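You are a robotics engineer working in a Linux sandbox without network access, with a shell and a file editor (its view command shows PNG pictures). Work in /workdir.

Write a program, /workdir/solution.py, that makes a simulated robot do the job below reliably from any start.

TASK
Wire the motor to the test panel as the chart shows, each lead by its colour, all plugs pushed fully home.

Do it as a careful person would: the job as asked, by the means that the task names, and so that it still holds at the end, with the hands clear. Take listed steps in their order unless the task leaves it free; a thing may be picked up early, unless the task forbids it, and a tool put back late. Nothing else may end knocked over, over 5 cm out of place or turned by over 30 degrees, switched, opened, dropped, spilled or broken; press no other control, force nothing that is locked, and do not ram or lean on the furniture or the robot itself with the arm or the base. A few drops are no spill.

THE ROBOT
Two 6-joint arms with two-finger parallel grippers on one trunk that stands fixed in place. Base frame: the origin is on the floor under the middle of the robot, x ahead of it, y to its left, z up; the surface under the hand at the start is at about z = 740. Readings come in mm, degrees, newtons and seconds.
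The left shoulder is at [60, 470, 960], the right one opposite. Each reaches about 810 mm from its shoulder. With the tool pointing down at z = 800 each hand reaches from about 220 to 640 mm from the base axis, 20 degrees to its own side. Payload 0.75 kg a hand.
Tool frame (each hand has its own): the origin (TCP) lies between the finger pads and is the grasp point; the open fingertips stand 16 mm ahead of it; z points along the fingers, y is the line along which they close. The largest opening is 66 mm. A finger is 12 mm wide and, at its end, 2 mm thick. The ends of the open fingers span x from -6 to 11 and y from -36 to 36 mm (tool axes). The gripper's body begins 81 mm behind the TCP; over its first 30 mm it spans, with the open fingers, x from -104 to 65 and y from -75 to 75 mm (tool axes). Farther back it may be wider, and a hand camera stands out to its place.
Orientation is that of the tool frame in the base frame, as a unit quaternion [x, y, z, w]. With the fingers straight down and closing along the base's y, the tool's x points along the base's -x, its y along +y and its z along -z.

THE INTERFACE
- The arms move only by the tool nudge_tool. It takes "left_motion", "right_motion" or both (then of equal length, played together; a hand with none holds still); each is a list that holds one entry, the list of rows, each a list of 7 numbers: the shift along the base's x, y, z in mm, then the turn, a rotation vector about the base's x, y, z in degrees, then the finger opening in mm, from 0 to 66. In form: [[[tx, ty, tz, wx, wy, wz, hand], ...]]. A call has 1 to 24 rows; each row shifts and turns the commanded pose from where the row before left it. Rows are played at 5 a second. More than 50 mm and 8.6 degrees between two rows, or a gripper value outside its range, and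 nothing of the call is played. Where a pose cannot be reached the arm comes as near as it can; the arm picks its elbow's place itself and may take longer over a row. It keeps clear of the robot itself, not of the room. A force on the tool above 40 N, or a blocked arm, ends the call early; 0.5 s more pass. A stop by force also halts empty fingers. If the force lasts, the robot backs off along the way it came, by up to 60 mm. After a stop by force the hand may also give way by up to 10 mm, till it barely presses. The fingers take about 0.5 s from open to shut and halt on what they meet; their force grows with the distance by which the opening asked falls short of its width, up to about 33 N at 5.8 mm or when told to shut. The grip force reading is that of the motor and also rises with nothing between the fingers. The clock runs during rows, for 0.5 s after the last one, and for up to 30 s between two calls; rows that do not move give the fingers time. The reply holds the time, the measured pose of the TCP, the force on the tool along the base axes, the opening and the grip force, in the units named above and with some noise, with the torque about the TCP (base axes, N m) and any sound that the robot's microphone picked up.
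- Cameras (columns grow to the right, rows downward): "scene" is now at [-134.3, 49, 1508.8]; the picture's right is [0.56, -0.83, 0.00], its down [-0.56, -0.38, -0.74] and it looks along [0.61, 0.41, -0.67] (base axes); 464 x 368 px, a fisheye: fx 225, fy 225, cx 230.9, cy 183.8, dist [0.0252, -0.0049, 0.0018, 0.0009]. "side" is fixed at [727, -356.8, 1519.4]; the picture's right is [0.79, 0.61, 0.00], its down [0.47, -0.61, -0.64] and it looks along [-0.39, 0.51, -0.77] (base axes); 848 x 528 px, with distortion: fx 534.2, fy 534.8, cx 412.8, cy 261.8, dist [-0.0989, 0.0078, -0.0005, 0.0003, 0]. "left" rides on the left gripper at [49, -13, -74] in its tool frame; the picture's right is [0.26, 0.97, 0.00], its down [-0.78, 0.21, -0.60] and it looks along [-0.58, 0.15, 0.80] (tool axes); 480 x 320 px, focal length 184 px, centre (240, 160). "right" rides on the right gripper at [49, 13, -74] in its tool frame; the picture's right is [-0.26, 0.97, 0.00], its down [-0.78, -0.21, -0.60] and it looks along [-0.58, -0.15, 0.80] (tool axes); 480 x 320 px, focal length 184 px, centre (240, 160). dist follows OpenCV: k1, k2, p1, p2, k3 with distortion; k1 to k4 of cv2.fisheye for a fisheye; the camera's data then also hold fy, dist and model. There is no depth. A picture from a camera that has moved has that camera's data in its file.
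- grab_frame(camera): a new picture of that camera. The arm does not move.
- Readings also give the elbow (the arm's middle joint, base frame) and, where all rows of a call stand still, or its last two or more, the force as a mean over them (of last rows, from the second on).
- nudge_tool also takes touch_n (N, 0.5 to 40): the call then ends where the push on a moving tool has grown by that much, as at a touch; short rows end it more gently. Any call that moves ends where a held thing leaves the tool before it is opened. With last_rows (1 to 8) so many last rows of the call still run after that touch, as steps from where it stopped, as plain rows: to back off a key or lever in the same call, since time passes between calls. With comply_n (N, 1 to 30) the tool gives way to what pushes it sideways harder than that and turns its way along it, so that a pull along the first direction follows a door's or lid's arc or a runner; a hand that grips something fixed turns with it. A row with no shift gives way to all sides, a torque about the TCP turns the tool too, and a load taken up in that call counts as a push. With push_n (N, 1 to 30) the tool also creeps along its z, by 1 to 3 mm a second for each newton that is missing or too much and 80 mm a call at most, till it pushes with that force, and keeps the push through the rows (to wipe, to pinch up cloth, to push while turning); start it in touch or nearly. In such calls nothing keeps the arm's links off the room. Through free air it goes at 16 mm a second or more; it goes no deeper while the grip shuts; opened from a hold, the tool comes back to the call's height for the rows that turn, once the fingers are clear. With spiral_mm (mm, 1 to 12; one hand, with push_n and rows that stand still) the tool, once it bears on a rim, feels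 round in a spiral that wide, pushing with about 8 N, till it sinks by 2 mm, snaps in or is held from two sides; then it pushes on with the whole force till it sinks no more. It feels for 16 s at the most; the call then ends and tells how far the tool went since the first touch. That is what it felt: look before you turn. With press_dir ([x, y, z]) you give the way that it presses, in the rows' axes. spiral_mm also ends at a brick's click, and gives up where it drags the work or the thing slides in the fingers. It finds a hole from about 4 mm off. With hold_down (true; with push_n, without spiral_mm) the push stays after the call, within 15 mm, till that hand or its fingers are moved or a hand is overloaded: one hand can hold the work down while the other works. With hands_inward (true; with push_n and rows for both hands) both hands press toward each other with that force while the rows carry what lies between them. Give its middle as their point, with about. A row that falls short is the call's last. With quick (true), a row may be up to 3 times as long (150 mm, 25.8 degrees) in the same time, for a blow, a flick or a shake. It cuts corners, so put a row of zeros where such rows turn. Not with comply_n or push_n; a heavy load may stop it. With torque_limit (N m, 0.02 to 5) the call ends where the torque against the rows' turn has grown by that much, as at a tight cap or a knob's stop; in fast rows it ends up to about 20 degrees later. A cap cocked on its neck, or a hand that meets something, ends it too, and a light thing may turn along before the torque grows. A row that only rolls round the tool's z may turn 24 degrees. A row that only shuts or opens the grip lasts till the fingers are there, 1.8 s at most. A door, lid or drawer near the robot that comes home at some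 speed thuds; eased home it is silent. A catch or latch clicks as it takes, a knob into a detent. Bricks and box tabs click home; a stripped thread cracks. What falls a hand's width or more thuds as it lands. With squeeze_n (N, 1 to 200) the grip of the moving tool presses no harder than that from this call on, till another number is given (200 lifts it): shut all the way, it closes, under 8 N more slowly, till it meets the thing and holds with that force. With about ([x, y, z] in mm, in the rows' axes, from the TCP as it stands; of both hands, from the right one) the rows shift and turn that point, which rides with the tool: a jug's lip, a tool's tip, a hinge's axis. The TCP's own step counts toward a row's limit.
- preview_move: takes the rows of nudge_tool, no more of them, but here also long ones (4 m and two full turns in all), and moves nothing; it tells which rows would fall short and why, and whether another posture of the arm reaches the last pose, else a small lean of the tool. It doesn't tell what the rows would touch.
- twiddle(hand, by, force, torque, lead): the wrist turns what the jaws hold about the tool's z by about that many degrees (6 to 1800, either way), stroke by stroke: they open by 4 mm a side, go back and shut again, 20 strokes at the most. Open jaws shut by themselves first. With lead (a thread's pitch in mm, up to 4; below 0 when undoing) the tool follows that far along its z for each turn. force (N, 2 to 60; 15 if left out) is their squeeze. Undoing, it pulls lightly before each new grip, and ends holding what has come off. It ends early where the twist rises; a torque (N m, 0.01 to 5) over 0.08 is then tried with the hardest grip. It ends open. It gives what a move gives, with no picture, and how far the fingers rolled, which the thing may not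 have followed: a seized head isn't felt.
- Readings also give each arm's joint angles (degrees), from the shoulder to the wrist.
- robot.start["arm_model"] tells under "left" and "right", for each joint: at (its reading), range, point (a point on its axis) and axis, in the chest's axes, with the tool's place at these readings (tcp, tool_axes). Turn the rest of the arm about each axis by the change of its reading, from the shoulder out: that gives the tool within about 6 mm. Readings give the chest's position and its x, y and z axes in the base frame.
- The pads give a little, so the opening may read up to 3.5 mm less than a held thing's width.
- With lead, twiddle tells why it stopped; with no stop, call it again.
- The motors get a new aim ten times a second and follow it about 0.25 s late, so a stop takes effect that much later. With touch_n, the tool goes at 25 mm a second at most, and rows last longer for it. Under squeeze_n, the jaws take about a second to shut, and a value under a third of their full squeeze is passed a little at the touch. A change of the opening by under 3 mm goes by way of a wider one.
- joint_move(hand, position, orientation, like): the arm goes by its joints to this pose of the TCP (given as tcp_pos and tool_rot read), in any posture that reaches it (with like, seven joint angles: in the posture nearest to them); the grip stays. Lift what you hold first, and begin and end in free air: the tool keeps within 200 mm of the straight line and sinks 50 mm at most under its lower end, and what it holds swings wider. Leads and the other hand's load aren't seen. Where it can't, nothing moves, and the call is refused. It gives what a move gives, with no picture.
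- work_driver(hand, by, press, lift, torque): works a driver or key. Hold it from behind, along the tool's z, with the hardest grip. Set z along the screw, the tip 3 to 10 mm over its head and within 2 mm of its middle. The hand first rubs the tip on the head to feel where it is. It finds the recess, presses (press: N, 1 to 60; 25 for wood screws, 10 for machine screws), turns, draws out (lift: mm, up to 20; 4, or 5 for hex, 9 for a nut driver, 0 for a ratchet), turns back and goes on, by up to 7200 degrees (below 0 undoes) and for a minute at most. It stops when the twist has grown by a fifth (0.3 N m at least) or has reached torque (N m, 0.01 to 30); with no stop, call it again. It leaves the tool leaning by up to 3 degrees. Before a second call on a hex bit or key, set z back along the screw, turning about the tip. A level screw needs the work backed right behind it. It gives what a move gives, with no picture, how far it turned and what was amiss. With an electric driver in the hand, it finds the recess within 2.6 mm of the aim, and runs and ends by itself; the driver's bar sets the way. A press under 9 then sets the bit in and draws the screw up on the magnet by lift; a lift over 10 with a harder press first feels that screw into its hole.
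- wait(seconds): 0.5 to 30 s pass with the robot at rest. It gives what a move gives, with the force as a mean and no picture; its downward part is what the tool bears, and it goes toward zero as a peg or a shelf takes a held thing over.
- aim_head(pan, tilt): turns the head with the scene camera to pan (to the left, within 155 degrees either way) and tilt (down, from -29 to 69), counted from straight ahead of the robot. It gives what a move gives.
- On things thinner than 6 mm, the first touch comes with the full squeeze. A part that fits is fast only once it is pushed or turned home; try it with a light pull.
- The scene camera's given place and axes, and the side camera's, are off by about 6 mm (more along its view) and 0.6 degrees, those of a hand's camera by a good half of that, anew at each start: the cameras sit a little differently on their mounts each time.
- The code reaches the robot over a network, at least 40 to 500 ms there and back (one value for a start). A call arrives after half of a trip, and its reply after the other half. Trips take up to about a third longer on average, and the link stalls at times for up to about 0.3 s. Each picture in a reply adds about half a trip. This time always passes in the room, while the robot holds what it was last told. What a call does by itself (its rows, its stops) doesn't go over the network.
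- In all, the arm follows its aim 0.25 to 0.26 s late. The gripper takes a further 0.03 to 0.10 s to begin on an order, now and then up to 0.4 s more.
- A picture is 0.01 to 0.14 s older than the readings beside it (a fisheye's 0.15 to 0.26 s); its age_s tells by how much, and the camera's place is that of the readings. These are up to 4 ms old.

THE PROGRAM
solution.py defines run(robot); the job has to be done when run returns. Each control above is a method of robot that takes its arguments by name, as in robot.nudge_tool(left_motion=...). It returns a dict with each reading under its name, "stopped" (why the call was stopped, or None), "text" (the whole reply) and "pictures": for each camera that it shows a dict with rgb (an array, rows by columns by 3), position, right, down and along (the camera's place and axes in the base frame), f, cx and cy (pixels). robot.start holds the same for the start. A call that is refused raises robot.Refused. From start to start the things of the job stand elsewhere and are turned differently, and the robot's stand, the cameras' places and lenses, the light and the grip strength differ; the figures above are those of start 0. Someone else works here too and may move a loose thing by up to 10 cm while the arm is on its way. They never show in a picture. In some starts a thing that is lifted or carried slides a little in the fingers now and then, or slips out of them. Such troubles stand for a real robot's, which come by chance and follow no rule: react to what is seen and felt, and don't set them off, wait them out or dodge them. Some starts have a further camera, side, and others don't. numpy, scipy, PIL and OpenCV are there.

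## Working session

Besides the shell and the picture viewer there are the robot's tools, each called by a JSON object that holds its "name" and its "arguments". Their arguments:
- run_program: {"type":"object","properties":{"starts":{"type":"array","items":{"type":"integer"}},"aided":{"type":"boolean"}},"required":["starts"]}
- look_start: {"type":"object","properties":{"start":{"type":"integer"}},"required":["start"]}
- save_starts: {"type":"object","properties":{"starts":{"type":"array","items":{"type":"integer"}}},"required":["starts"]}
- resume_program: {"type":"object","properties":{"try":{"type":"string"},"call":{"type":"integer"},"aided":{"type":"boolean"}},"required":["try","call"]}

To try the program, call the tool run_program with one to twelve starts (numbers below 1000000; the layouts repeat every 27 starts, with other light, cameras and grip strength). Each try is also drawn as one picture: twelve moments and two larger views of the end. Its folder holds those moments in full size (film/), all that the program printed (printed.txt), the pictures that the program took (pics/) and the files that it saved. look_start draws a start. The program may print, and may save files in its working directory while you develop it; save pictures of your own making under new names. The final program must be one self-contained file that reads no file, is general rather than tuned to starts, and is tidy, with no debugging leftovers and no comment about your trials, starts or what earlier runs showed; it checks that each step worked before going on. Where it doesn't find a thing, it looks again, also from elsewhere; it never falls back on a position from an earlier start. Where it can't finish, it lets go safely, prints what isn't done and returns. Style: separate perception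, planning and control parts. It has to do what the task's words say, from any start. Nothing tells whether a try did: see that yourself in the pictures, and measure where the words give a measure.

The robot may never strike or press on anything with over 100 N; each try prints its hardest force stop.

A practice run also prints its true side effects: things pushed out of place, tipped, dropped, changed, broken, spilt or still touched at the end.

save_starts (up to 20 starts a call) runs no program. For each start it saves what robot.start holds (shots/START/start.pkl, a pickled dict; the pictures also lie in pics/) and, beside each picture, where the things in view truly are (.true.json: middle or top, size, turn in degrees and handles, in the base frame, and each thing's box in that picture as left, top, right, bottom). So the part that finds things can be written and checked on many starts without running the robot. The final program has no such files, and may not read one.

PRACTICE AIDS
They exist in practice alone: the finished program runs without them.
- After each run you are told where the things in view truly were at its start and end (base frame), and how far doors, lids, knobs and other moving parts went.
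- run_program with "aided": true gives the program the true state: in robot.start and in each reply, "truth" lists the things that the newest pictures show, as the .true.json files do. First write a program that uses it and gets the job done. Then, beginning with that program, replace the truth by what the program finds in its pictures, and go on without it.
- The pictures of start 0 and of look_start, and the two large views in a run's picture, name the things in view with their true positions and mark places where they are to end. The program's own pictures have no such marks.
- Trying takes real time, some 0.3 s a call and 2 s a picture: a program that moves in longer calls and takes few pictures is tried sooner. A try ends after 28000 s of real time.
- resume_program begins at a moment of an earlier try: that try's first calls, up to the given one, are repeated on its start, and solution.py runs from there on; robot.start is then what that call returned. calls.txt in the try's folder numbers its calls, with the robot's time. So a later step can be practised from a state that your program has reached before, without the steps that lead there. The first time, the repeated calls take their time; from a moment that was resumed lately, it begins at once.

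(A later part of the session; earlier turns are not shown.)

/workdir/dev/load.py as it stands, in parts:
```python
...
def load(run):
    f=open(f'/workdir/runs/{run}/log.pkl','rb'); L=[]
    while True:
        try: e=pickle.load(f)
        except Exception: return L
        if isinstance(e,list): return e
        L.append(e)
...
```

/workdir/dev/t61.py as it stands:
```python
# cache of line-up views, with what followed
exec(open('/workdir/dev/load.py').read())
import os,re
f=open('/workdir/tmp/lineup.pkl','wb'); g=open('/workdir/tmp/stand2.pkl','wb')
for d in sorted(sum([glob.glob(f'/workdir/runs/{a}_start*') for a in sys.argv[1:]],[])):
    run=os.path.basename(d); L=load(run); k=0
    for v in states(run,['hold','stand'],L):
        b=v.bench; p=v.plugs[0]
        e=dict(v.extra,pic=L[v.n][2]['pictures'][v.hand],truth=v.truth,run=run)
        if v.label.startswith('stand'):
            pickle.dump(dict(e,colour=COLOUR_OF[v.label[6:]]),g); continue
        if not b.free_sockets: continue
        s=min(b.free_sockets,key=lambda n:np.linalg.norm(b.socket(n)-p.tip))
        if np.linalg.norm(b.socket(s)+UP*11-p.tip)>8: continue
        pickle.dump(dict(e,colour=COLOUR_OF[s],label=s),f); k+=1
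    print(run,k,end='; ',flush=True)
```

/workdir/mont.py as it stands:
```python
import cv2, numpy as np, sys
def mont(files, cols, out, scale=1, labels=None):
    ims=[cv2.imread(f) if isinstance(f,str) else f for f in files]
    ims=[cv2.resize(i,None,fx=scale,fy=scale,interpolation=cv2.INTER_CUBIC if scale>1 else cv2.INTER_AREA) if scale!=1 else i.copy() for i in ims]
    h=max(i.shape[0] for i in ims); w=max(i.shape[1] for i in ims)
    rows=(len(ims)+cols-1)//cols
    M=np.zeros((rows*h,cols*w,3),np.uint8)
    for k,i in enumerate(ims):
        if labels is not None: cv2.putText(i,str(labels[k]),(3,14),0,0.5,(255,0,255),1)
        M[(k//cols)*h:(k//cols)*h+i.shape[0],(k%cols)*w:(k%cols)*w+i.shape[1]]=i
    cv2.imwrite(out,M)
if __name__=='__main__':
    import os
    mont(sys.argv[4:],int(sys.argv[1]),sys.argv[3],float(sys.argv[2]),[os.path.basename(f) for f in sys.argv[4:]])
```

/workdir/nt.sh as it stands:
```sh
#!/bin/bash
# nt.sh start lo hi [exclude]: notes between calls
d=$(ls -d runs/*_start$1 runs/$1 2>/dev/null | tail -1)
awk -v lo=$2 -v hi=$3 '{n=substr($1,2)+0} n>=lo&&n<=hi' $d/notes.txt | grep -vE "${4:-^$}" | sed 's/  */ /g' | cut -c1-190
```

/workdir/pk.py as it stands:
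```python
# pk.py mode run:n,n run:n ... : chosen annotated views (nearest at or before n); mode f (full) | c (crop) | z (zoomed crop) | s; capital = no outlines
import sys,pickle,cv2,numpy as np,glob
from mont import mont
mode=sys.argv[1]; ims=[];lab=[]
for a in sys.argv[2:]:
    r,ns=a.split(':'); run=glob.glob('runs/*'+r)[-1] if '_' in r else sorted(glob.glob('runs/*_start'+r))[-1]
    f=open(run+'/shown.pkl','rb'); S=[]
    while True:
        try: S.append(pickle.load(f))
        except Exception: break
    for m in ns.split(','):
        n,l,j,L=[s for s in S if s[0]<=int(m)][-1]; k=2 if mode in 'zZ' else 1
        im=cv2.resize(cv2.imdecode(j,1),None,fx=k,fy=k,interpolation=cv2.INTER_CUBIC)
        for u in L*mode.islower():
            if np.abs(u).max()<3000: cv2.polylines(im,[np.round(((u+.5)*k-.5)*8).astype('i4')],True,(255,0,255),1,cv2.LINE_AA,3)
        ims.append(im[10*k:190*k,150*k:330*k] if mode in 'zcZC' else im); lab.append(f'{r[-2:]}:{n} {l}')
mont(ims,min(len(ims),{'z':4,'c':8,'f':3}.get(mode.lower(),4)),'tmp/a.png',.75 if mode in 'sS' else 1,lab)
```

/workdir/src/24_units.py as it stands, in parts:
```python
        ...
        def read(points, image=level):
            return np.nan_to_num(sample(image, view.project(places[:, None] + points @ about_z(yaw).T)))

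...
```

{"name": "run_program", "arguments": {"starts": [8111,8118,8119,8120,8121,8122,8123,8126,8101,8103,8104,8106], "aided": true}}

```text
start 8111: the program ran to its end; ended at 607 s after 398 calls; force stops 0; side effects: none; picture: runs/023_start8111/film.png
truly, at the start (base frame, mm): red test lead middle [462.0, 275.0, 743.0]; red plug middle [440.0, 365.0, 746.0], turned 179.0 degrees; yellow test lead middle [414.0, 200.0, 742.0]; yellow plug middle [345.0, 318.0, 746.0], turned -160.0 degrees; yellow plug middle [386.0, 334.0, 746.0], turned 22.0 degrees; blue test lead middle [363.0, -11.0, 744.0]; blue plug middle [316.0, 103.0, 746.0], turned 7.0 degrees; blue plug middle [360.0, 108.0, 746.0], turned -173.0 degrees; green test lead middle [451.0, 4.0, 743.0]; green plug middle [411.0, -68.0, 746.0], turned -13.0 degrees; green plug middle [454.0, -78.0, 746.0], turned 166.0 degrees; black test lead middle [346.0, 19.0, 742.0]; black plug middle [293.0, -87.0, 746.0], turned -173.0 degrees; black plug middle [337.0, -81.0, 746.0], turned -177.0 degrees; rewound motor middle [624.0, -122.0, 785.0], turned -78.0 degrees
truly, at the end (base frame, mm): red test lead middle [579.0, 340.0, 863.0]; yellow test lead middle [548.0, 261.0, 824.0]; yellow plug middle [560.0, 100.0, 795.0], turned -17.0 degrees; yellow plug middle [560.0, 455.0, 795.0], turned -174.0 degrees; blue test lead middle [596.0, -81.0, 846.0]; blue plug middle [595.0, -199.0, 795.0], turned 140.0 degrees; blue plug middle [560.0, 50.0, 795.0], turned -152.0 degrees; green test lead middle [614.0, -118.0, 851.0]; green plug middle [575.0, -107.0, 795.0], turned -160.0 degrees; green plug middle [586.0, -156.0, 795.0], turned -171.0 degrees; black test lead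 middle [559.0, 58.0, 812.0]; black plug middle [566.0, -64.0, 795.0], turned 176.0 degrees; black plug middle [560.0, 225.0, 795.0], turned -149.0 degrees; green work sock middle [503.0, -451.0, 743.0], its own corners (two of the hem, then the upper outer ends) [[319.0, -398.0, 746.0], [500.0, -540.0, 742.0], [705.0, -447.0, 744.0], [669.0, -376.0, 747.0]], the middle of its top edge [476.0, -437.0, 743.0], 100% lying open; green work sock middle [502.0, -596.0, 743.0], its own corners (two of the hem, then the upper outer ends) [[320.0, -537.0, 746.0], [496.0, -685.0, 742.0], [704.0, -599.0, 744.0], [670.0, -527.0, 747.0]], the middle of its top edge [476.0, -581.0, 743.0], 100% lying open
All ten plugs are home.
FAILED green@117 CROSS green@136 CROSS black@136 CROSS black@206 wall 928 cpu 62

start 8118: the program ran to its end; ended at 808 s after 496 calls; force stops 0; side effects: none; picture: runs/023_start8118/film.png
truly, at the start (base frame, mm): red test lead middle [527.0, 35.0, 743.0]; red plug middle [465.0, 105.0, 746.0], turned -154.0 degrees; red plug middle [504.0, 125.0, 746.0], turned 34.0 degrees; yellow test lead middle [419.0, 113.0, 742.0]; yellow plug middle [422.0, 247.0, 746.0], turned 175.0 degrees; blue test lead middle [476.0, -196.0, 742.0]; blue plug middle [524.0, -84.0, 746.0], turned 146.0 degrees; blue plug middle [561.0, -108.0, 746.0], turned 143.0 degrees; green test lead middle [538.0, -308.0, 743.0]; green plug middle [497.0, -380.0, 746.0], turned -14.0 degrees; green plug middle [539.0, -391.0, 746.0], turned 165.0 degrees; black test lead middle [394.0, -184.0, 742.0]; black plug middle [356.0, -311.0, 746.0], turned 173.0 degrees; black plug middle [399.0, -316.0, 746.0], turned -6.0 degrees; rewound motor middle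 [659.0, -326.0, 785.0], turned -78.0 degrees
truly, at the end (base frame, mm): red test lead middle [606.0, 126.0, 816.0]; red plug middle [610.0, 75.0, 795.0], turned -4.0 degrees; yellow test lead middle [596.0, 64.0, 828.0]; yellow plug middle [610.0, -100.0, 795.0], turned -9.0 degrees; blue test lead middle [641.0, -277.0, 858.0]; blue plug middle [629.0, -403.0, 795.0], turned 76.0 degrees; blue plug middle [610.0, -150.0, 795.0], turned -25.0 degrees; green test lead middle [649.0, -326.0, 854.0]; green plug middle [610.0, -311.0, 795.0], turned -132.0 degrees; green plug middle [620.0, -360.0, 795.0], turned -118.0 degrees; black test lead middle [620.0, -122.0, 845.0]; black plug middle [601.0, -268.0, 795.0], turned -179.0 degrees; black plug middle [610.0, 25.0, 795.0], turned -141.0 degrees; green work sock middle [553.0, -651.0, 743.0], its own corners (two of the hem, then the upper outer ends) [[369.0, -598.0, 746.0], [550.0, -740.0, 742.0], [755.0, -647.0, 744.0], [719.0, -576.0, 747.0]], the middle of its top edge [527.0, -636.0, 743.0], 100% lying open; rewound motor middle [659.0, -326.0, 785.0], turned -78.0 degrees; scrap tin middle [645.0, 730.0, 757.0], turned -90.0 degrees
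All ten plugs are home.
FAILED red@49 FAILED red@103 FAILED yello@331 CROSS yello@356 CROSS yello@362 FAILED yello@452 wall 1101 cpu 90

start 8119: the program ran to its end; ended at 681 s after 396 calls; force stops 0; side effects: none; picture: runs/023_start8119/film.png
truly, at the start (base frame, mm): red test lead middle [417.0, 146.0, 743.0]; red plug middle [389.0, 223.0, 746.0], turned -167.0 degrees; red plug middle [431.0, 233.0, 746.0], turned -169.0 degrees; yellow test lead middle [338.0, 171.0, 742.0]; yellow plug middle [277.0, 287.0, 746.0], turned -150.0 degrees; yellow plug middle [315.0, 309.0, 746.0], turned 31.0 degrees; blue test lead middle [356.0, -8.0, 744.0]; blue plug middle [418.0, 98.0, 746.0], turned 141.0 degrees; blue plug middle [450.0, 69.0, 746.0], turned 147.0 degrees; green test lead middle [366.0, -233.0, 743.0]; green plug middle [376.0, -316.0, 746.0], turned 25.0 degrees; green plug middle [416.0, -298.0, 746.0], turned -156.0 degrees; black test lead middle [319.0, -79.0, 744.0]; black plug middle [285.0, -203.0, 746.0], turned -178.0 degrees; black plug middle [329.0, -214.0, 746.0], turned 171.0 degrees; rewound motor middle [558.0, -299.0, 785.0], turned -109.0 degrees
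truly, at the end (base frame, mm): red test lead middle [511.0, 161.0, 833.0]; red plug middle [510.0, 255.0, 795.0], turned 28.0 degrees; red plug middle [510.0, 125.0, 795.0], turned -4.0 degrees; yellow test lead middle [505.0, 111.0, 824.0]; yellow plug middle [510.0, -50.0, 795.0], turned -19.0 degrees; yellow plug middle [510.0, 305.0, 795.0], turned -83.0 degrees; blue test lead middle [517.0, -234.0, 824.0]; blue plug middle [493.0, -349.0, 795.0], turned -40.0 degrees; blue plug middle [510.0, -100.0, 795.0], turned -87.0 degrees; green test lead middle [549.0, -296.0, 837.0]; green plug middle [524.0, -260.0, 795.0], turned -173.0 degrees; green plug middle [508.0, -307.0, 795.0], turned -111.0 degrees; black test lead middle [509.0, -97.0, 825.0]; black plug middle [539.0, -219.0, 795.0], turned 141.0 degrees; black plug middle [510.0, 75.0, 795.0], turned 86.0 degrees; green work sock middle [453.0, -601.0, 743.0], its own corners (two of the hem, then the upper outer ends) [[269.0, -548.0, 746.0], [450.0, -690.0, 742.0], [655.0, -597.0, 744.0], [619.0, -526.0, 747.0]], the middle of its top edge [426.0, -586.0, 743.0], 100% lying open
All ten plugs are home.
CROSS green@115 CROSS green@121 wall 954 cpu 49

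start 8120: the program ran to its end; ended at 580 s after 365 calls; force stops 0; side effects: none; picture: runs/023_start8120/film.png
truly, at the start (base frame, mm): red test lead middle [392.0, 76.0, 744.0]; red plug middle [394.0, 164.0, 746.0], turned 168.0 degrees; red plug middle [415.0, 167.0, 746.0], turned 176.0 degrees; yellow test lead middle [344.0, 61.0, 743.0]; yellow plug middle [268.0, 178.0, 746.0], turned 23.0 degrees; yellow plug middle [311.0, 191.0, 746.0], turned 24.0 degrees; blue test lead middle [390.0, -210.0, 742.0]; blue plug middle [347.0, -96.0, 746.0], turned -170.0 degrees; blue plug middle [390.0, -88.0, 746.0], turned -174.0 degrees; green test lead middle [362.0, -142.0, 747.0]; green plug middle [342.0, -221.0, 746.0], turned 1.0 degrees; green plug middle [386.0, -221.0, 746.0], turned 1.0 degrees; black test lead middle [299.0, -238.0, 742.0]; black plug middle [255.0, -361.0, 746.0], turned 166.0 degrees; black plug middle [298.0, -371.0, 746.0], turned -13.0 degrees; rewound motor middle [575.0, -253.0, 785.0], turned -97.0 degrees
truly, at the end (base frame, mm): red test lead middle [496.0, 177.0, 835.0]; red plug middle [510.0, 125.0, 795.0], turned -23.0 degrees; red plug middle [510.0, 255.0, 795.0], turned -130.0 degrees; yellow test lead middle [503.0, 120.0, 830.0]; yellow plug middle [510.0, 305.0, 795.0], turned 161.0 degrees; yellow plug middle [510.0, -50.0, 795.0], turned -27.0 degrees; blue test lead middle [533.0, -221.0, 841.0]; blue plug middle [510.0, -100.0, 795.0], turned -26.0 degrees; blue plug middle [521.0, -315.0, 795.0], turned -94.0 degrees; green test lead middle [560.0, -261.0, 837.0]; green plug middle [533.0, -222.0, 795.0], turned -175.0 degrees; green plug middle [527.0, -272.0, 795.0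], turned -91.0 degrees; black test lead middle [521.0, -58.0, 811.0]; black plug middle [539.0, -178.0, 795.0], turned 180.0 degrees; black plug middle [510.0, 75.0, 795.0], turned -3.0 degrees; green work sock middle [453.0, -601.0, 743.0], its own corners (two of the hem, then the upper outer ends) [[269.0, -548.0, 746.0], [450.0, -690.0, 742.0], [655.0, -597.0, 744.0], [619.0, -526.0, 747.0]], the middle of its top edge [427.0, -586.0, 743.0], 100% lying open
All ten plugs are home.
wall 843 cpu 51

start 8121: the program ran to its end; ended at 729 s after 406 calls; force stops 0; side effects: none; picture: runs/023_start8121/film.png
truly, at the start (base frame, mm): red test lead middle [406.0, 250.0, 743.0]; red plug middle [418.0, 342.0, 746.0], turned 158.0 degrees; red plug middle [459.0, 327.0, 746.0], turned -15.0 degrees; yellow test lead middle [325.0, 224.0, 742.0]; yellow plug middle [279.0, 353.0, 746.0], turned -171.0 degrees; yellow plug middle [322.0, 361.0, 746.0], turned 11.0 degrees; blue test lead middle [433.0, 5.0, 742.0]; blue plug middle [378.0, 115.0, 746.0], turned -164.0 degrees; blue plug middle [421.0, 127.0, 746.0], turned -167.0 degrees; green test lead middle [414.0, -211.0, 743.0]; green plug middle [389.0, -290.0, 746.0], turned -2.0 degrees; green plug middle [432.0, -292.0, 746.0], turned 177.0 degrees; black test lead middle [273.0, -172.0, 742.0]; black plug middle [256.0, -303.0, 746.0], turned -178.0 degrees; black plug middle [300.0, -302.0, 746.0], turned 3.0 degrees; rewound motor middle [550.0, -212.0, 785.0], turned -81.0 degrees
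truly, at the end (base frame, mm): red test lead middle [540.0, 237.0, 868.0]; red plug middle [510.0, 175.0, 795.0], turned 14.0 degrees; red plug middle [510.0, 305.0, 795.0], turned -10.0 degrees; yellow test lead middle [498.0, 162.0, 826.0]; yellow plug middle [510.0, 0.0, 795.0], turned -14.0 degrees; yellow plug middle [510.0, 355.0, 795.0], turned 173.0 degrees; blue test lead middle [502.0, -176.0, 814.0]; blue plug middle [510.0, -50.0, 795.0], turned -25.0 degrees; blue plug middle [516.0, -287.0, 795.0], turned -167.0 degrees; green test lead middle [538.0, -206.0, 853.0]; green plug middle [501.0, -194.0, 795.0], turned -170.0 degrees; green plug middle [510.0, -244.0, 795.0], turned -155.0 degrees; black test lead middle [501.0, -25.0, 817.0]; black plug middle [495.0, -151.0, 795.0], turned 170.0 degrees; black plug middle [510.0, 125.0, 795.0], turned -12.0 degrees; green work sock middle [453.0, -551.0, 743.0], its own corners (two of the hem, then the upper outer ends) [[269.0, -498.0, 746.0], [450.0, -640.0, 742.0], [655.0, -547.0, 744.0], [619.0, -476.0, 747.0]], the middle of its top edge [426.0, -536.0, 743.0], 100% lying open
All ten plugs are home.
FAILED black@323 wall 930 cpu 62

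start 8122: the program ran to its end; ended at 701 s after 481 calls; force stops 0; side effects: none; picture: runs/023_start8122/film.png
truly, at the start (base frame, mm): red test lead middle [341.0, 281.0, 743.0]; red plug middle [330.0, 373.0, 746.0], turned 172.0 degrees; red plug middle [374.0, 368.0, 746.0], turned -1.0 degrees; yellow test lead middle [271.0, 151.0, 742.0]; yellow plug middle [238.0, 283.0, 746.0], turned -176.0 degrees; yellow plug middle [282.0, 288.0, 746.0], turned 3.0 degrees; blue test lead middle [310.0, 41.0, 743.0]; blue plug middle [357.0, 149.0, 746.0], turned 147.0 degrees; blue plug middle [393.0, 136.0, 746.0], turned 144.0 degrees; green test lead middle [304.0, -92.0, 743.0]; green plug middle [311.0, -174.0, 746.0], turned 19.0 degrees; green plug middle [352.0, -159.0, 746.0], turned -162.0 degrees; black test lead middle [293.0, -151.0, 746.0]; black plug middle [225.0, -263.0, 746.0], turned 161.0 degrees; black plug middle [267.0, -277.0, 746.0], turned -18.0 degrees; rewound motor middle [494.0, -175.0, 785.0], turned -81.0 degrees
truly, at the end (base frame, mm): red test lead middle [462.0, 275.0, 816.0]; red plug middle [460.0, 225.0, 795.0], turned -21.0 degrees; red plug middle [460.0, 355.0, 795.0], turned -108.0 degrees; yellow test lead middle [454.0, 212.0, 828.0]; yellow plug middle [460.0, 50.0, 795.0], turned -6.0 degrees; yellow plug middle [460.0, 405.0, 795.0], turned -176.0 degrees; blue test lead middle [499.0, -127.0, 846.0]; blue plug middle [460.0, -250.0, 795.0], turned 123.0 degrees; blue plug middle [460.0, 0.0, 795.0], turned -18.0 degrees; green test lead middle [484.0, -179.0, 841.0]; green plug middle [445.0, -158.0, 795.0], turned -149.0 degrees; green plug middle [453.0, -207.0, 795.0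], turned -87.0 degrees; black test lead middle [438.0, 3.0, 809.0]; black plug middle [438.0, -114.0, 795.0], turned 146.0 degrees; black plug middle [460.0, 175.0, 795.0], turned 162.0 degrees; green work sock middle [403.0, -501.0, 743.0], its own corners (two of the hem, then the upper outer ends) [[219.0, -448.0, 746.0], [400.0, -590.0, 742.0], [605.0, -497.0, 744.0], [569.0, -426.0, 747.0]], the middle of its top edge [376.0, -486.0, 743.0], 100% lying open
All ten plugs are home.
FAILED red@79 CROSS black@134 REGRIP @158 JAM ROTOR@175 CROSS black@181 FAILED black@398 wall 1013 cpu 66

start 8123: the program ran to its end; ended at 671 s after 452 calls; force stops 0; side effects: none; picture: runs/023_start8123/film.png
truly, at the start (base frame, mm): red test lead middle [463.0, 151.0, 743.0]; red plug middle [413.0, 229.0, 746.0], turned -162.0 degrees; red plug middle [454.0, 243.0, 746.0], turned 28.0 degrees; yellow test lead middle [337.0, 78.0, 742.0]; yellow plug middle [299.0, 209.0, 746.0], turned -174.0 degrees; yellow plug middle [343.0, 215.0, 746.0], turned 8.0 degrees; blue test lead middle [467.0, 2.0, 743.0]; blue plug middle [441.0, 113.0, 746.0], turned -175.0 degrees; blue plug middle [471.0, 129.0, 746.0], turned -180.0 degrees; green test lead middle [500.0, -127.0, 743.0]; green plug middle [455.0, -196.0, 746.0], turned -17.0 degrees; green plug middle [497.0, -209.0, 746.0], turned 162.0 degrees; black test lead middle [394.0, -79.0, 743.0]; black plug middle [306.0, -180.0, 746.0], turned 147.0 degrees; black plug middle [334.0, -190.0, 746.0], turned 142.0 degrees
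truly, at the end (base frame, mm): red test lead middle [553.0, 226.0, 814.0]; red plug middle [560.0, 175.0, 795.0], turned -11.0 degrees; red plug middle [560.0, 305.0, 795.0], turned -145.0 degrees; yellow test lead middle [556.0, 163.0, 818.0]; yellow plug middle [560.0, 0.0, 795.0], turned -25.0 degrees; yellow plug middle [560.0, 355.0, 795.0], turned -175.0 degrees; blue test lead middle [559.0, -167.0, 811.0]; blue plug middle [594.0, -301.0, 795.0], turned 50.0 degrees; blue plug middle [560.0, -50.0, 795.0], turned -32.0 degrees; green test lead middle [615.0, -240.0, 846.0]; green plug middle [587.0, -258.0, 795.0], turned 159.0 degrees; green plug middle [579.0, -209.0, 795.0], turned -127.0 degrees; black test lead middle [556.0, -37.0, 814.0]; black plug middle [572.0, -165.0, 795.0], turned -179.0 degrees; black plug middle [560.0, 125.0, 795.0], turned 168.0 degrees; green work sock middle [503.0, -551.0, 743.0], its own corners (two of the hem, then the upper outer ends) [[319.0, -498.0, 746.0], [500.0, -640.0, 742.0], [705.0, -547.0, 744.0], [669.0, -476.0, 747.0]], the middle of its top edge [477.0, -536.0, 743.0], 100% lying open
All ten plugs are home.
FAILED red@82 FAILED black@350 PRESS AMMET@419 REGRIP @426 wall 992 cpu 70

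start 8126: the program ran to its end; ended at 799 s after 422 calls; force stops 0; side effects: none; picture: runs/023_start8126/film.png
truly, at the start (base frame, mm): red test lead middle [426.0, 75.0, 744.0]; red plug middle [398.0, 163.0, 746.0], turned -177.0 degrees; red plug middle [441.0, 168.0, 746.0], turned -175.0 degrees; yellow test lead middle [400.0, 120.0, 742.0]; yellow plug middle [375.0, 256.0, 746.0], turned 179.0 degrees; yellow plug middle [419.0, 255.0, 746.0], turned 4.0 degrees; blue test lead middle [368.0, -196.0, 742.0]; blue plug middle [389.0, -75.0, 746.0], turned 161.0 degrees; blue plug middle [430.0, -90.0, 746.0], turned -20.0 degrees; green test lead middle [526.0, -211.0, 743.0]; green plug middle [461.0, -264.0, 746.0], turned -35.0 degrees; green plug middle [497.0, -289.0, 746.0], turned 144.0 degrees; black test lead middle [343.0, -267.0, 742.0]; black plug middle [398.0, -386.0, 746.0], turned -144.0 degrees; black plug middle [436.0, -364.0, 746.0], turned -142.0 degrees; rewound motor middle [655.0, -334.0, 785.0], turned -91.0 degrees
truly, at the end (base frame, mm): red test lead middle [609.0, 130.0, 860.0]; red plug middle [610.0, 75.0, 795.0], turned -23.0 degrees; red plug middle [610.0, 205.0, 795.0], turned -25.0 degrees; yellow test lead middle [611.0, 69.0, 821.0]; yellow plug middle [610.0, -100.0, 795.0], turned -9.0 degrees; yellow plug middle [610.0, 255.0, 795.0], turned -177.0 degrees; blue test lead middle [610.0, -290.0, 814.0]; blue plug middle [610.0, -150.0, 795.0], turned -22.0 degrees; blue plug middle [609.0, -402.0, 795.0], turned -179.0 degrees; green test lead middle [633.0, -335.0, 867.0]; green plug middle [611.0, -308.0, 795.0], turned 177.0 degrees; green plug middle [610.0, -358.0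, 795.0], turned -151.0 degrees; black test lead middle [624.0, -108.0, 824.0]; black plug middle [611.0, -264.0, 795.0], turned 159.0 degrees; black plug middle [610.0, 25.0, 795.0], turned 40.0 degrees; green work sock middle [553.0, -651.0, 743.0], its own corners (two of the hem, then the upper outer ends) [[369.0, -598.0, 746.0], [550.0, -740.0, 742.0], [755.0, -647.0, 744.0], [719.0, -576.0, 747.0]], the middle of its top edge [527.0, -636.0, 743.0], 100% lying open
All ten plugs are home.
MISSED red@75 FAILED yello@302 wall 997 cpu 77

start 8101: the program ran to its end; ended at 794 s after 470 calls; force stops 1, the hardest at 40 N; side effects: none; picture: runs/023_start8101/film.png
truly, at the start (base frame, mm): red test lead middle [411.0, 344.0, 743.0]; red plug middle [370.0, 421.0, 746.0], turned -157.0 degrees; red plug middle [410.0, 439.0, 746.0], turned 25.0 degrees; yellow test lead middle [286.0, 271.0, 742.0]; yellow plug middle [233.0, 397.0, 746.0], turned -170.0 degrees; yellow plug middle [275.0, 408.0, 746.0], turned 16.0 degrees; blue test lead middle [292.0, 35.0, 744.0]; blue plug middle [331.0, 146.0, 748.0], turned -102.0 degrees; blue plug middle [367.0, 135.0, 746.0], turned -104.0 degrees; green test lead middle [324.0, -101.0, 743.0]; green plug middle [314.0, -184.0, 746.0], turned 13.0 degrees; green plug middle [357.0, -175.0, 746.0], turned -169.0 degrees; black test lead middle [308.0, 42.0, 742.0]; black plug middle [250.0, -76.0, 746.0], turned -23.0 degrees; black plug middle [291.0, -90.0, 746.0], turned 162.0 degrees; rewound motor middle [536.0, -127.0, 785.0], turned -89.0 degrees
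truly, at the end (base frame, mm): red test lead middle [490.0, 337.0, 849.0]; red plug middle [460.0, 405.0, 795.0], turned -24.0 degrees; red plug middle [460.0, 275.0, 795.0], turned -133.0 degrees; yellow test lead middle [450.0, 264.0, 827.0]; yellow plug middle [460.0, 100.0, 795.0], turned -9.0 degrees; yellow plug middle [460.0, 455.0, 795.0], turned -179.0 degrees; blue test lead middle [480.0, -72.0, 822.0]; blue plug middle [460.0, 50.0, 795.0], turned -23.0 degrees; blue plug middle [493.0, -196.0, 795.0], turned -45.0 degrees; green test lead middle [526.0, -124.0, 856.0]; green plug middle [491.0, -103.0, 795.0], turned -159.0 degrees; green plug middle [492.0, -152.0, 795.0], turned -157.0 degrees; black test lead middle [466.0, 54.0, 812.0]; black plug middle [490.0, -59.0, 795.0], turned 168.0 degrees; black plug middle [460.0, 225.0, 795.0], turned -140.0 degrees; green work sock middle [403.0, -451.0, 743.0], its own corners (two of the hem, then the upper outer ends) [[219.0, -398.0, 746.0], [400.0, -540.0, 742.0], [605.0, -447.0, 744.0], [569.0, -376.0, 747.0]], the middle of its top edge [376.0, -436.0, 743.0], 100% lying open
All ten plugs are home.
FAILED black@326 PRESS ROTOR@406 REGRIP @414 REGRIP @423 PRESS ROTOR@436 REGRIP @445 REGRIP @454 wall 1129 cpu 72

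start 8103: the program ran to its end; ended at 901 s after 513 calls; force stops 0; side effects: none; picture: runs/023_start8103/film.png
truly, at the start (base frame, mm): red test lead middle [494.0, 240.0, 743.0]; red plug middle [459.0, 327.0, 746.0], turned -173.0 degrees; red plug middle [503.0, 333.0, 746.0], turned 13.0 degrees; yellow test lead middle [311.0, 111.0, 728.0]; yellow plug middle [356.0, 238.0, 746.0], turned -33.0 degrees; yellow plug middle [393.0, 214.0, 746.0], turned -33.0 degrees; blue test lead middle [428.0, -38.0, 743.0]; blue plug middle [457.0, 85.0, 746.0], turned -28.0 degrees; blue plug middle [494.0, 59.0, 746.0], turned -17.0 degrees; green test lead middle [468.0, -266.0, 743.0]; green plug middle [471.0, -349.0, 746.0], turned 19.0 degrees; green plug middle [513.0, -336.0, 746.0], turned -163.0 degrees; black test lead middle [395.0, -92.0, 743.0]; black plug middle [385.0, -224.0, 746.0], turned -165.0 degrees; black plug middle [431.0, -218.0, 746.0], turned 176.0 degrees; rewound motor middle [651.0, -297.0, 785.0], turned -109.0 degrees
truly, at the end (base frame, mm): red test lead middle [641.0, 182.0, 829.0]; red plug middle [610.0, 255.0, 796.0], turned -12.0 degrees; red plug middle [610.0, 125.0, 795.0], turned -157.0 degrees; yellow test lead middle [611.0, 129.0, 839.0]; yellow plug middle [610.0, 305.0, 795.0], turned 40.0 degrees; yellow plug middle [610.0, -50.0, 795.0], turned 54.0 degrees; blue test lead middle [588.0, -195.0, 824.0]; blue plug middle [610.0, -100.0, 795.0], turned -14.0 degrees; blue plug middle [586.0, -347.0, 795.0], turned -150.0 degrees; green test lead middle [612.0, -280.0, 875.0]; green plug middle [617.0, -259.0, 795.0], turned 119.0 degrees; green plug middle [600.0, -306.0,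 795.0], turned 169.0 degrees; black test lead middle [599.0, -89.0, 822.0]; black plug middle [631.0, -217.0, 795.0], turned 147.0 degrees; black plug middle [610.0, 75.0, 795.0], turned -147.0 degrees; green work sock middle [553.0, -601.0, 743.0], its own corners (two of the hem, then the upper outer ends) [[369.0, -548.0, 746.0], [550.0, -690.0, 742.0], [755.0, -597.0, 744.0], [719.0, -526.0, 747.0]], the middle of its top edge [526.0, -587.0, 743.0], 100% lying open
All ten plugs are home.
FAILED red@87 FAILED blue@275 FAILED yello@335 MISSED black@385 FAILED black@409 FAILED black@435 CROSS yello@458 wall 1227 cpu 96

start 8104: the program ran to its end; ended at 693 s after 375 calls; force stops 0; side effects: none; picture: runs/023_start8104/film.png
truly, at the start (base frame, mm): red test lead middle [412.0, 193.0, 743.0]; red plug middle [409.0, 286.0, 746.0], turned 167.0 degrees; red plug middle [452.0, 277.0, 746.0], turned -9.0 degrees; yellow test lead middle [300.0, 77.0, 742.0]; yellow plug middle [339.0, 209.0, 746.0], turned -26.0 degrees; yellow plug middle [378.0, 190.0, 746.0], turned -26.0 degrees; blue test lead middle [409.0, -70.0, 744.0]; blue plug middle [431.0, 51.0, 746.0], turned 159.0 degrees; blue plug middle [472.0, 36.0, 746.0], turned 165.0 degrees; green test lead middle [484.0, -168.0, 743.0]; green plug middle [447.0, -242.0, 746.0], turned -10.0 degrees; green plug middle [490.0, -250.0, 746.0], turned 169.0 degrees; black test lead middle [406.0, -127.0, 742.0]; black plug middle [327.0, -233.0, 746.0], turned 151.0 degrees; black plug middle [366.0, -253.0, 746.0], turned 140.0 degrees; rewound motor middle [598.0, -248.0, 785.0], turned -84.0 degrees
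truly, at the end (base frame, mm): red test lead middle [590.0, 186.0, 845.0]; red plug middle [560.0, 255.0, 795.0], turned -8.0 degrees; red plug middle [560.0, 125.0, 795.0], turned -93.0 degrees; yellow test lead middle [555.0, 112.0, 827.0]; yellow plug middle [560.0, -50.0, 795.0], turned -27.0 degrees; yellow plug middle [560.0, 305.0, 795.0], turned -165.0 degrees; blue test lead middle [558.0, -237.0, 818.0]; blue plug middle [560.0, -321.0, 795.0], turned -2.0 degrees; blue plug middle [560.0, -100.0, 795.0], turned -178.0 degrees; green test lead middle [584.0, -254.0, 850.0]; green plug middle [556.0, -277.0, 795.0], turned 163.0 degrees; green plug middle [551.0, -227.0, 795.0], turned -163.0 degrees; black test lead middle [551.0, -52.0, 811.0]; black plug middle [547.0, -183.0, 795.0], turned -166.0 degrees; black plug middle [560.0, 75.0, 795.0], turned -141.0 degrees; green work sock middle [503.0, -601.0, 743.0], its own corners (two of the hem, then the upper outer ends) [[319.0, -548.0, 746.0], [500.0, -690.0, 742.0], [705.0, -597.0, 744.0], [669.0, -526.0, 747.0]], the middle of its top edge [477.0, -586.0, 743.0], 100% lying open
All ten plugs are home.
wall 893 cpu 51

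start 8106: the program ran to its end; ended at 713 s after 447 calls; force stops 0; side effects: none; picture: runs/023_start8106/film.png
truly, at the start (base frame, mm): red test lead middle [426.0, 290.0, 743.0]; red plug middle [422.0, 383.0, 746.0], turned 167.0 degrees; red plug middle [465.0, 375.0, 746.0], turned -2.0 degrees; yellow test lead middle [386.0, 332.0, 742.0]; yellow plug middle [364.0, 451.0, 746.0], turned -154.0 degrees; yellow plug middle [403.0, 470.0, 746.0], turned 27.0 degrees; blue test lead middle [319.0, 0.0, 742.0]; blue plug middle [345.0, 120.0, 746.0], turned 157.0 degrees; blue plug middle [386.0, 103.0, 746.0], turned 154.0 degrees; green test lead middle [472.0, -76.0, 743.0]; green plug middle [429.0, -147.0, 746.0], turned -16.0 degrees; green plug middle [471.0, -159.0, 746.0], turned 163.0 degrees; black test lead middle [422.0, 66.0, 742.0]; black plug middle [372.0, -56.0, 746.0], turned 167.0 degrees; black plug middle [415.0, -66.0, 746.0], turned -12.0 degrees; rewound motor middle [620.0, -115.0, 785.0], turned -76.0 degrees
truly, at the end (base frame, mm): red test lead middle [554.0, 318.0, 819.0]; red plug middle [560.0, 275.0, 796.0], turned 0.0 degrees; red plug middle [560.0, 405.0, 795.0], turned 143.0 degrees; yellow test lead middle [560.0, 265.0, 823.0]; yellow plug middle [560.0, 100.0, 795.0], turned -21.0 degrees; yellow plug middle [560.0, 455.0, 795.0], turned -46.0 degrees; blue test lead middle [612.0, -69.0, 851.0]; blue plug middle [560.0, 50.0, 795.0], turned -16.0 degrees; blue plug middle [592.0, -193.0, 795.0], turned -66.0 degrees; green test lead middle [610.0, -121.0, 838.0]; green plug middle [570.0, -102.0, 795.0], turned -142.0 degrees; green plug middle [582.0, -150.0, 795.0], turned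 -107.0 degrees; black test lead middle [566.0, 85.0, 826.0]; black plug middle [560.0, -59.0, 795.0], turned 143.0 degrees; black plug middle [560.0, 225.0, 795.0], turned -83.0 degrees; green work sock middle [503.0, -451.0, 743.0], its own corners (two of the hem, then the upper outer ends) [[319.0, -398.0, 746.0], [500.0, -540.0, 742.0], [705.0, -447.0, 744.0], [669.0, -376.0, 747.0]], the middle of its top edge [477.0, -436.0, 743.0], 100% lying open
All ten plugs are home.
FAILED blue@258 MISSED yello@379 FAILED yello@403 wall 1068 cpu 78
```

```bash
cd /workdir && mkdir -p bak/s023 && cp src/* bak/s023/; grep -E "standing ROTOR OUT" runs/023_start8101/notes.txt | sed 's/  */ /g'; ./nt.sh 023_start8101 403 460 "arrive|standing [ASLF]"; grep -E "standing AMMETER" -B1 runs/023_start8123/notes.txt | sed 's/  */ /g' | cut -c1-120; python3 pk.py f 023_start8101:404,410,419
```

```text
[195 327s] standing ROTOR OUT rise -0.2 tilt 0 sc 0.69 true [490. -59. 795.] 1
[404 664s] standing ROTOR OUT rise 15.0 tilt 1 sc 0.44 true [490. -59. 795.] 0
[410 677s] standing ROTOR OUT rise -3.8 tilt 8 sc 0.32 true [490. -59. 795.] 0
[419 693s] standing ROTOR OUT rise -0.7 tilt 1 sc 0.42 true [490. -59. 795.] 1
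[434 724s] standing ROTOR OUT rise 15.0 tilt 2 sc 0.38 true [490. -58. 795.] 1
[441 744s] standing ROTOR OUT rise 15.0 tilt 3 sc 0.45 true [490. -58. 795.] 1
[450 760s] standing ROTOR OUT rise 15.0 tilt 1 sc 0.47 true [490. -58. 795.] 1
[469 789s] standing ROTOR OUT rise 15.0 tilt 2 sc 0.53 true [490. -59. 795.] 0
[404 664s] fit motor True 42/52 [-0.9 -0.6 0.1 -0.1 0.1 -0. ] []
[404 664s] standing ROTOR OUT rise 15.0 tilt 1 sc 0.44 true [490. -59. 795.] 0
[404 664s] standing ROTOR IN rise 0.1 tilt 0 sc 0.63 true [ 491. -103. 795.] 0
[406 666s] fit motor True 46/57 [-0.4 -0.4 -0.5 -0.2 0.2 0. ] []
[406 666s] PRESS ROTOR OUT
[410 677s] fit motor True 71/109 [-0.3 0.4 -0.8 0.1 0.2 0.1] []
[410 677s] standing ROTOR OUT rise -3.8 tilt 8 sc 0.32 true [490. -59. 795.] 0
[412 682s] move [ 0. 0. 16. 0.] at [ 5.2 -3.4 -11.2] F [ 8.8 10.4 6.1] true [491. -59. 795.] 2 
[413 683s] move [-2.6 1.7 16. 0. ] at [ 2.4 -0.9 -14.8] F [ 2.6 -1.8 4.7] true [491. -59. 795.] 2 
[414 685s] REGRIP 14.4 [ 2. -0.1 -15. ] true [491. -59. 795.] 2
[414 685s] regripped 14.4 [29.2 -0.2 36.3] true [491. -59. 795.] 2
[419 693s] fit motor True 54/74 [-0.8 0.5 -0.3 0.1 0.2 0. ] []
[419 693s] standing ROTOR OUT rise -0.7 tilt 1 sc 0.42 true [490. -59. 795.] 1
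[421 698s] move [ 0. 0. 16. 0.] at [ 0.2 -0.4 -16.5] F [9.7 1.3 6.6] true [490. -58. 795.] 1 
[422 700s] ! stopped in row 3 (right hand): the force on the tool passed its limit at 40 N (the readings are from after the stop); the commanded pose is now the measured one None []
[422 700s] move [-0.1 0.2 16. 0. ] at [ -0.2 -1.5 -15.6] F [2.7 0.2 0.3] true [491. -58. 795.] 1 
[423 701s] REGRIP 15.5 [ -0.3 -0.5 -15.9] true [490. -58. 795.] 1
[423 701s] regripped 15.5 [29.9 -0.5 34. ] true [490. -58. 795.] 1
[428 714s] fit panel True 88/118 [-0.7 -0.1 -0. 0.1 0.2 -0.1] []
[430 717s] fit panel True 113/171 [-0.4 -0.3 -0.6 -0. 0.2 -0.1] []
[432 720s] fit panel True 83/116 [-1. -0.1 -0.2 0. 0.1 -0.1] []
[434 724s] fit motor True 47/58 [-0.8 -0.4 -0.8 -0. 0.1 -0.1] []
[434 724s] standing ROTOR OUT rise 15.0 tilt 2 sc 0.38 true [490. -58. 795.] 1
[434 724s] standing ROTOR IN rise 0.2 tilt 0 sc 0.65 true [ 491. -102. 795.] 0
[436 726s] fit motor True 59/80 [-0.7 -0.4 -0.4 -0.1 0.2 -0.1] []
[436 726s] PRESS ROTOR OUT
[441 744s] fit motor True 71/108 [-0.3 0.1 -0.6 0. 0.2 0. ] []
[441 744s] standing ROTOR OUT rise 15.0 tilt 3 sc 0.45 true [490. -58. 795.] 1
[443 749s] move [ 0. 0. 11. 0.] at [ -0.1 -0.1 -11. ] F [3.6 7.7 2.8] true [490. -58. 795.] 1 
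[444 751s] move [ 0. 0. 11. 0.] at [ -0.2 0.2 -12.4] F [-2.4 -6.8 -3.2] true [490. -58. 795.] 1 
[445 752s] REGRIP 12.8 [ -0.4 0.9 -12.5] true [490. -59. 795.] 0
[445 752s] regripped 12.8 [28.8 0.9 32.9] true [490. -59. 795.] 0
[450 760s] fit motor True 51/74 [-0.5 0.3 -0.3 0.1 0.1 -0. ] []
[450 760s] standing ROTOR OUT rise 15.0 tilt 1 sc 0.47 true [490. -58. 795.] 1
[452 766s] move [ 0. 0. 11. 0.] at [ 0.1 0.3 -12.4] F [6.9 1.7 2.6] true [490. -58. 795.] 1 
[453 768s] move [-0.1 -0.1 11. 0. ] at [ 0.1 0.9 -12.5] F [-2.4 0.4 -2.4] true [490. -58. 795.] 1 
[454 770s] REGRIP 10.6 [ -0.3 0.3 -11.7] true [490. -59. 795.] 1
[456 772s] regripped 10.4 [29.6 -0.1 33.5] true [490. -58. 795.] 1
[457 774s] move [-0. 0. 13.5 3. ] at [ -1.3 -0.3 -11.7] F [ 8.6 1.7 11. ] true [490. -58. 795.] 1 
[458 776s] move [ 0.5 0.1 14.2 8. ] at [ -1.1 0.1 -11.8] F [-4. -1.4 11. ] true [490. -58. 795.] 1 
[459 777s] move [ 1. 0.1 14.3 11.6] at [ 0.1 -0. -11.7] F [-8.1 -0.8 12.5] true [490. -58. 795.] 1 
[460 779s] move [ 0.9 0.1 14.2 13.1] at [ 0.7 0.1 -11.9] F [-6.4 -1.3 15.7] true [490. -59. 795.] 2 
[116 173s] fit panel True 107/176 [-0.8 0.1 -0.7 0.1 0.1 0.1] [0.7]
[116 173s] standing AMMETER IN rise 0.5 tilt 0 sc 0.77 true [560. 305. 795.] 0
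--
[419 619s] fit panel True 191/349 [-2.2 0.9 -1.1 -0.1 0.2 -0.3] []
[419 619s] standing AMMETER OUT rise 1.8 tilt 0 sc 0.67 true [560. 355. 795.] 0
--
[422 624s] fit panel True 160/279 [-1.7 1.4 -0.4 0.1 0.3 0.1] []
[422 624s] standing AMMETER OUT rise 1.3 tilt 0 sc 0.72 true [560. 355. 795.] 0
--
[440 647s] fit panel True 151/278 [-1.6 1.3 -0.2 0.1 0.2 0. ] []
[440 647s] standing AMMETER OUT rise 0.9 tilt 0 sc 0.71 true [560. 355. 795.] 0
[442 652s] fit panel True 65/91 [-1.1 0.9 -0.7 0.2 0.3 0. ] []
[442 652s] standing AMMETER IN rise 1.1 tilt 0 sc 0.80 true [560. 305. 795.] 0
[442 652s] standing AMMETER OUT rise 0.8 tilt 0 sc 0.69 true [560. 355. 795.] 0
```

View /workdir/tmp/a.png

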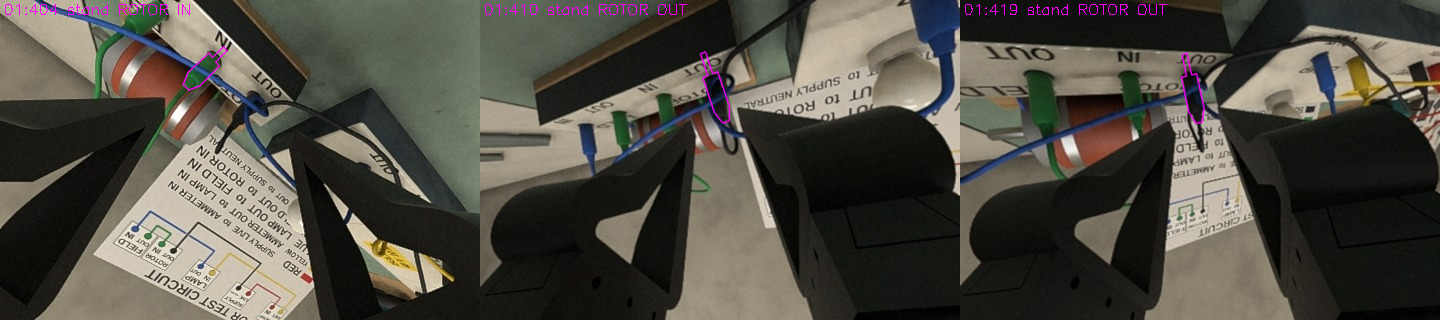

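```bash
cd /workdir && for r in 019_start2706 020_start2704 015_start11; do echo == $r; grep -E "pop|PUSHED.*LAMP OUT|standing LAMP OUT" runs/$r/notes.txt | sed 's/  */ /g' | cut -c1-110; done; python3 - <<'E'
exec(open('/workdir/dev/load.py').read())
import collections
C=collections.Counter()
for run in ('019_start2706','020_start2704','023_start8101'):
    for n,k,r in load(run):
        C[n,str(r.get('heard'))]+=1
print(C)
E
sed -i 's#tmp/lineup.pkl#tmp/lineup3.pkl#; s#tmp/stand2.pkl#tmp/stand3.pkl#' dev/t61.py; python3 dev/t61.py 023
```

```text
== 019_start2706
[257 389s] PUSHED left blue LAMP OUT True
[258 389s] standing LAMP OUT rise -0.3 tilt 2 sc 0.60 true [560. 50. 795.] 1
[428 643s] standing LAMP OUT rise -1.9 tilt 7 sc 0.62 true [560. 50. 795.] 0
[475 714s] standing LAMP OUT rise -1.8 tilt 7 sc 0.64 true [560. 50. 795.] 0
[483 732s] standing LAMP OUT rise -0.7 tilt 2 sc 0.58 true [560. 50. 795.] 0
[578 914s] standing LAMP OUT rise 9.7 tilt 4 sc 0.58 true [561. 49. 805.] 2
[586 932s] standing LAMP OUT rise 10.5 tilt 4 sc 0.68 true [561. 49. 805.] 2
[609 962s] standing LAMP OUT rise -1.4 tilt 4 sc 0.64 true [560. 50. 795.] 0
[670 1061s] standing LAMP OUT rise 8.4 tilt 5 sc 0.61 true [560. 49. 804.] 2
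[678 1078s] standing LAMP OUT rise 9.2 tilt 3 sc 0.69 true [560. 49. 804.] 2
== 020_start2704
[227 384s] PUSHED right blue LAMP OUT True
[228 384s] standing LAMP OUT rise -0.5 tilt 1 sc 0.66 true [ 560. -100. 795.] 0
[255 428s] standing LAMP OUT rise -0.3 tilt 3 sc 0.67 true [ 560. -100. 795.] 0
[391 664s] standing LAMP OUT rise 9.6 tilt 3 sc 0.60 true [ 560. -101. 804.] 2
[402 696s] standing LAMP OUT rise 9.8 tilt 3 sc 0.65 true [ 560. -101. 804.] 2
== 015_start11
[223 359s] PUSHED right blue LAMP OUT False
[224 359s] standing LAMP OUT rise 5.1 tilt 0 sc 0.69 true [560. 50. 800.] 0
[420 681s] standing LAMP OUT rise -2.0 tilt 1 sc 0.41 true [560. 50. 800.] 1
[427 691s] standing LAMP OUT rise 5.3 tilt 2 sc 0.56 true [560. 50. 800.] 1
Counter({('nudge_tool', 'None'): 1188, ('grab_frame', 'None'): 366, ('nudge_tool', 'snap'): 27, ('start', 'None'): 3, ('aim_head', 'None'): 3})
023_start8101 13; 023_start8103 12; 023_start8104 10; 023_start8106 13; 023_start8111 12; 023_start8118 14; 023_start8119 12; 023_start8120 10; 023_start8121 12; 023_start8122 14; 023_start8123 11; 023_start8126 11; 
```

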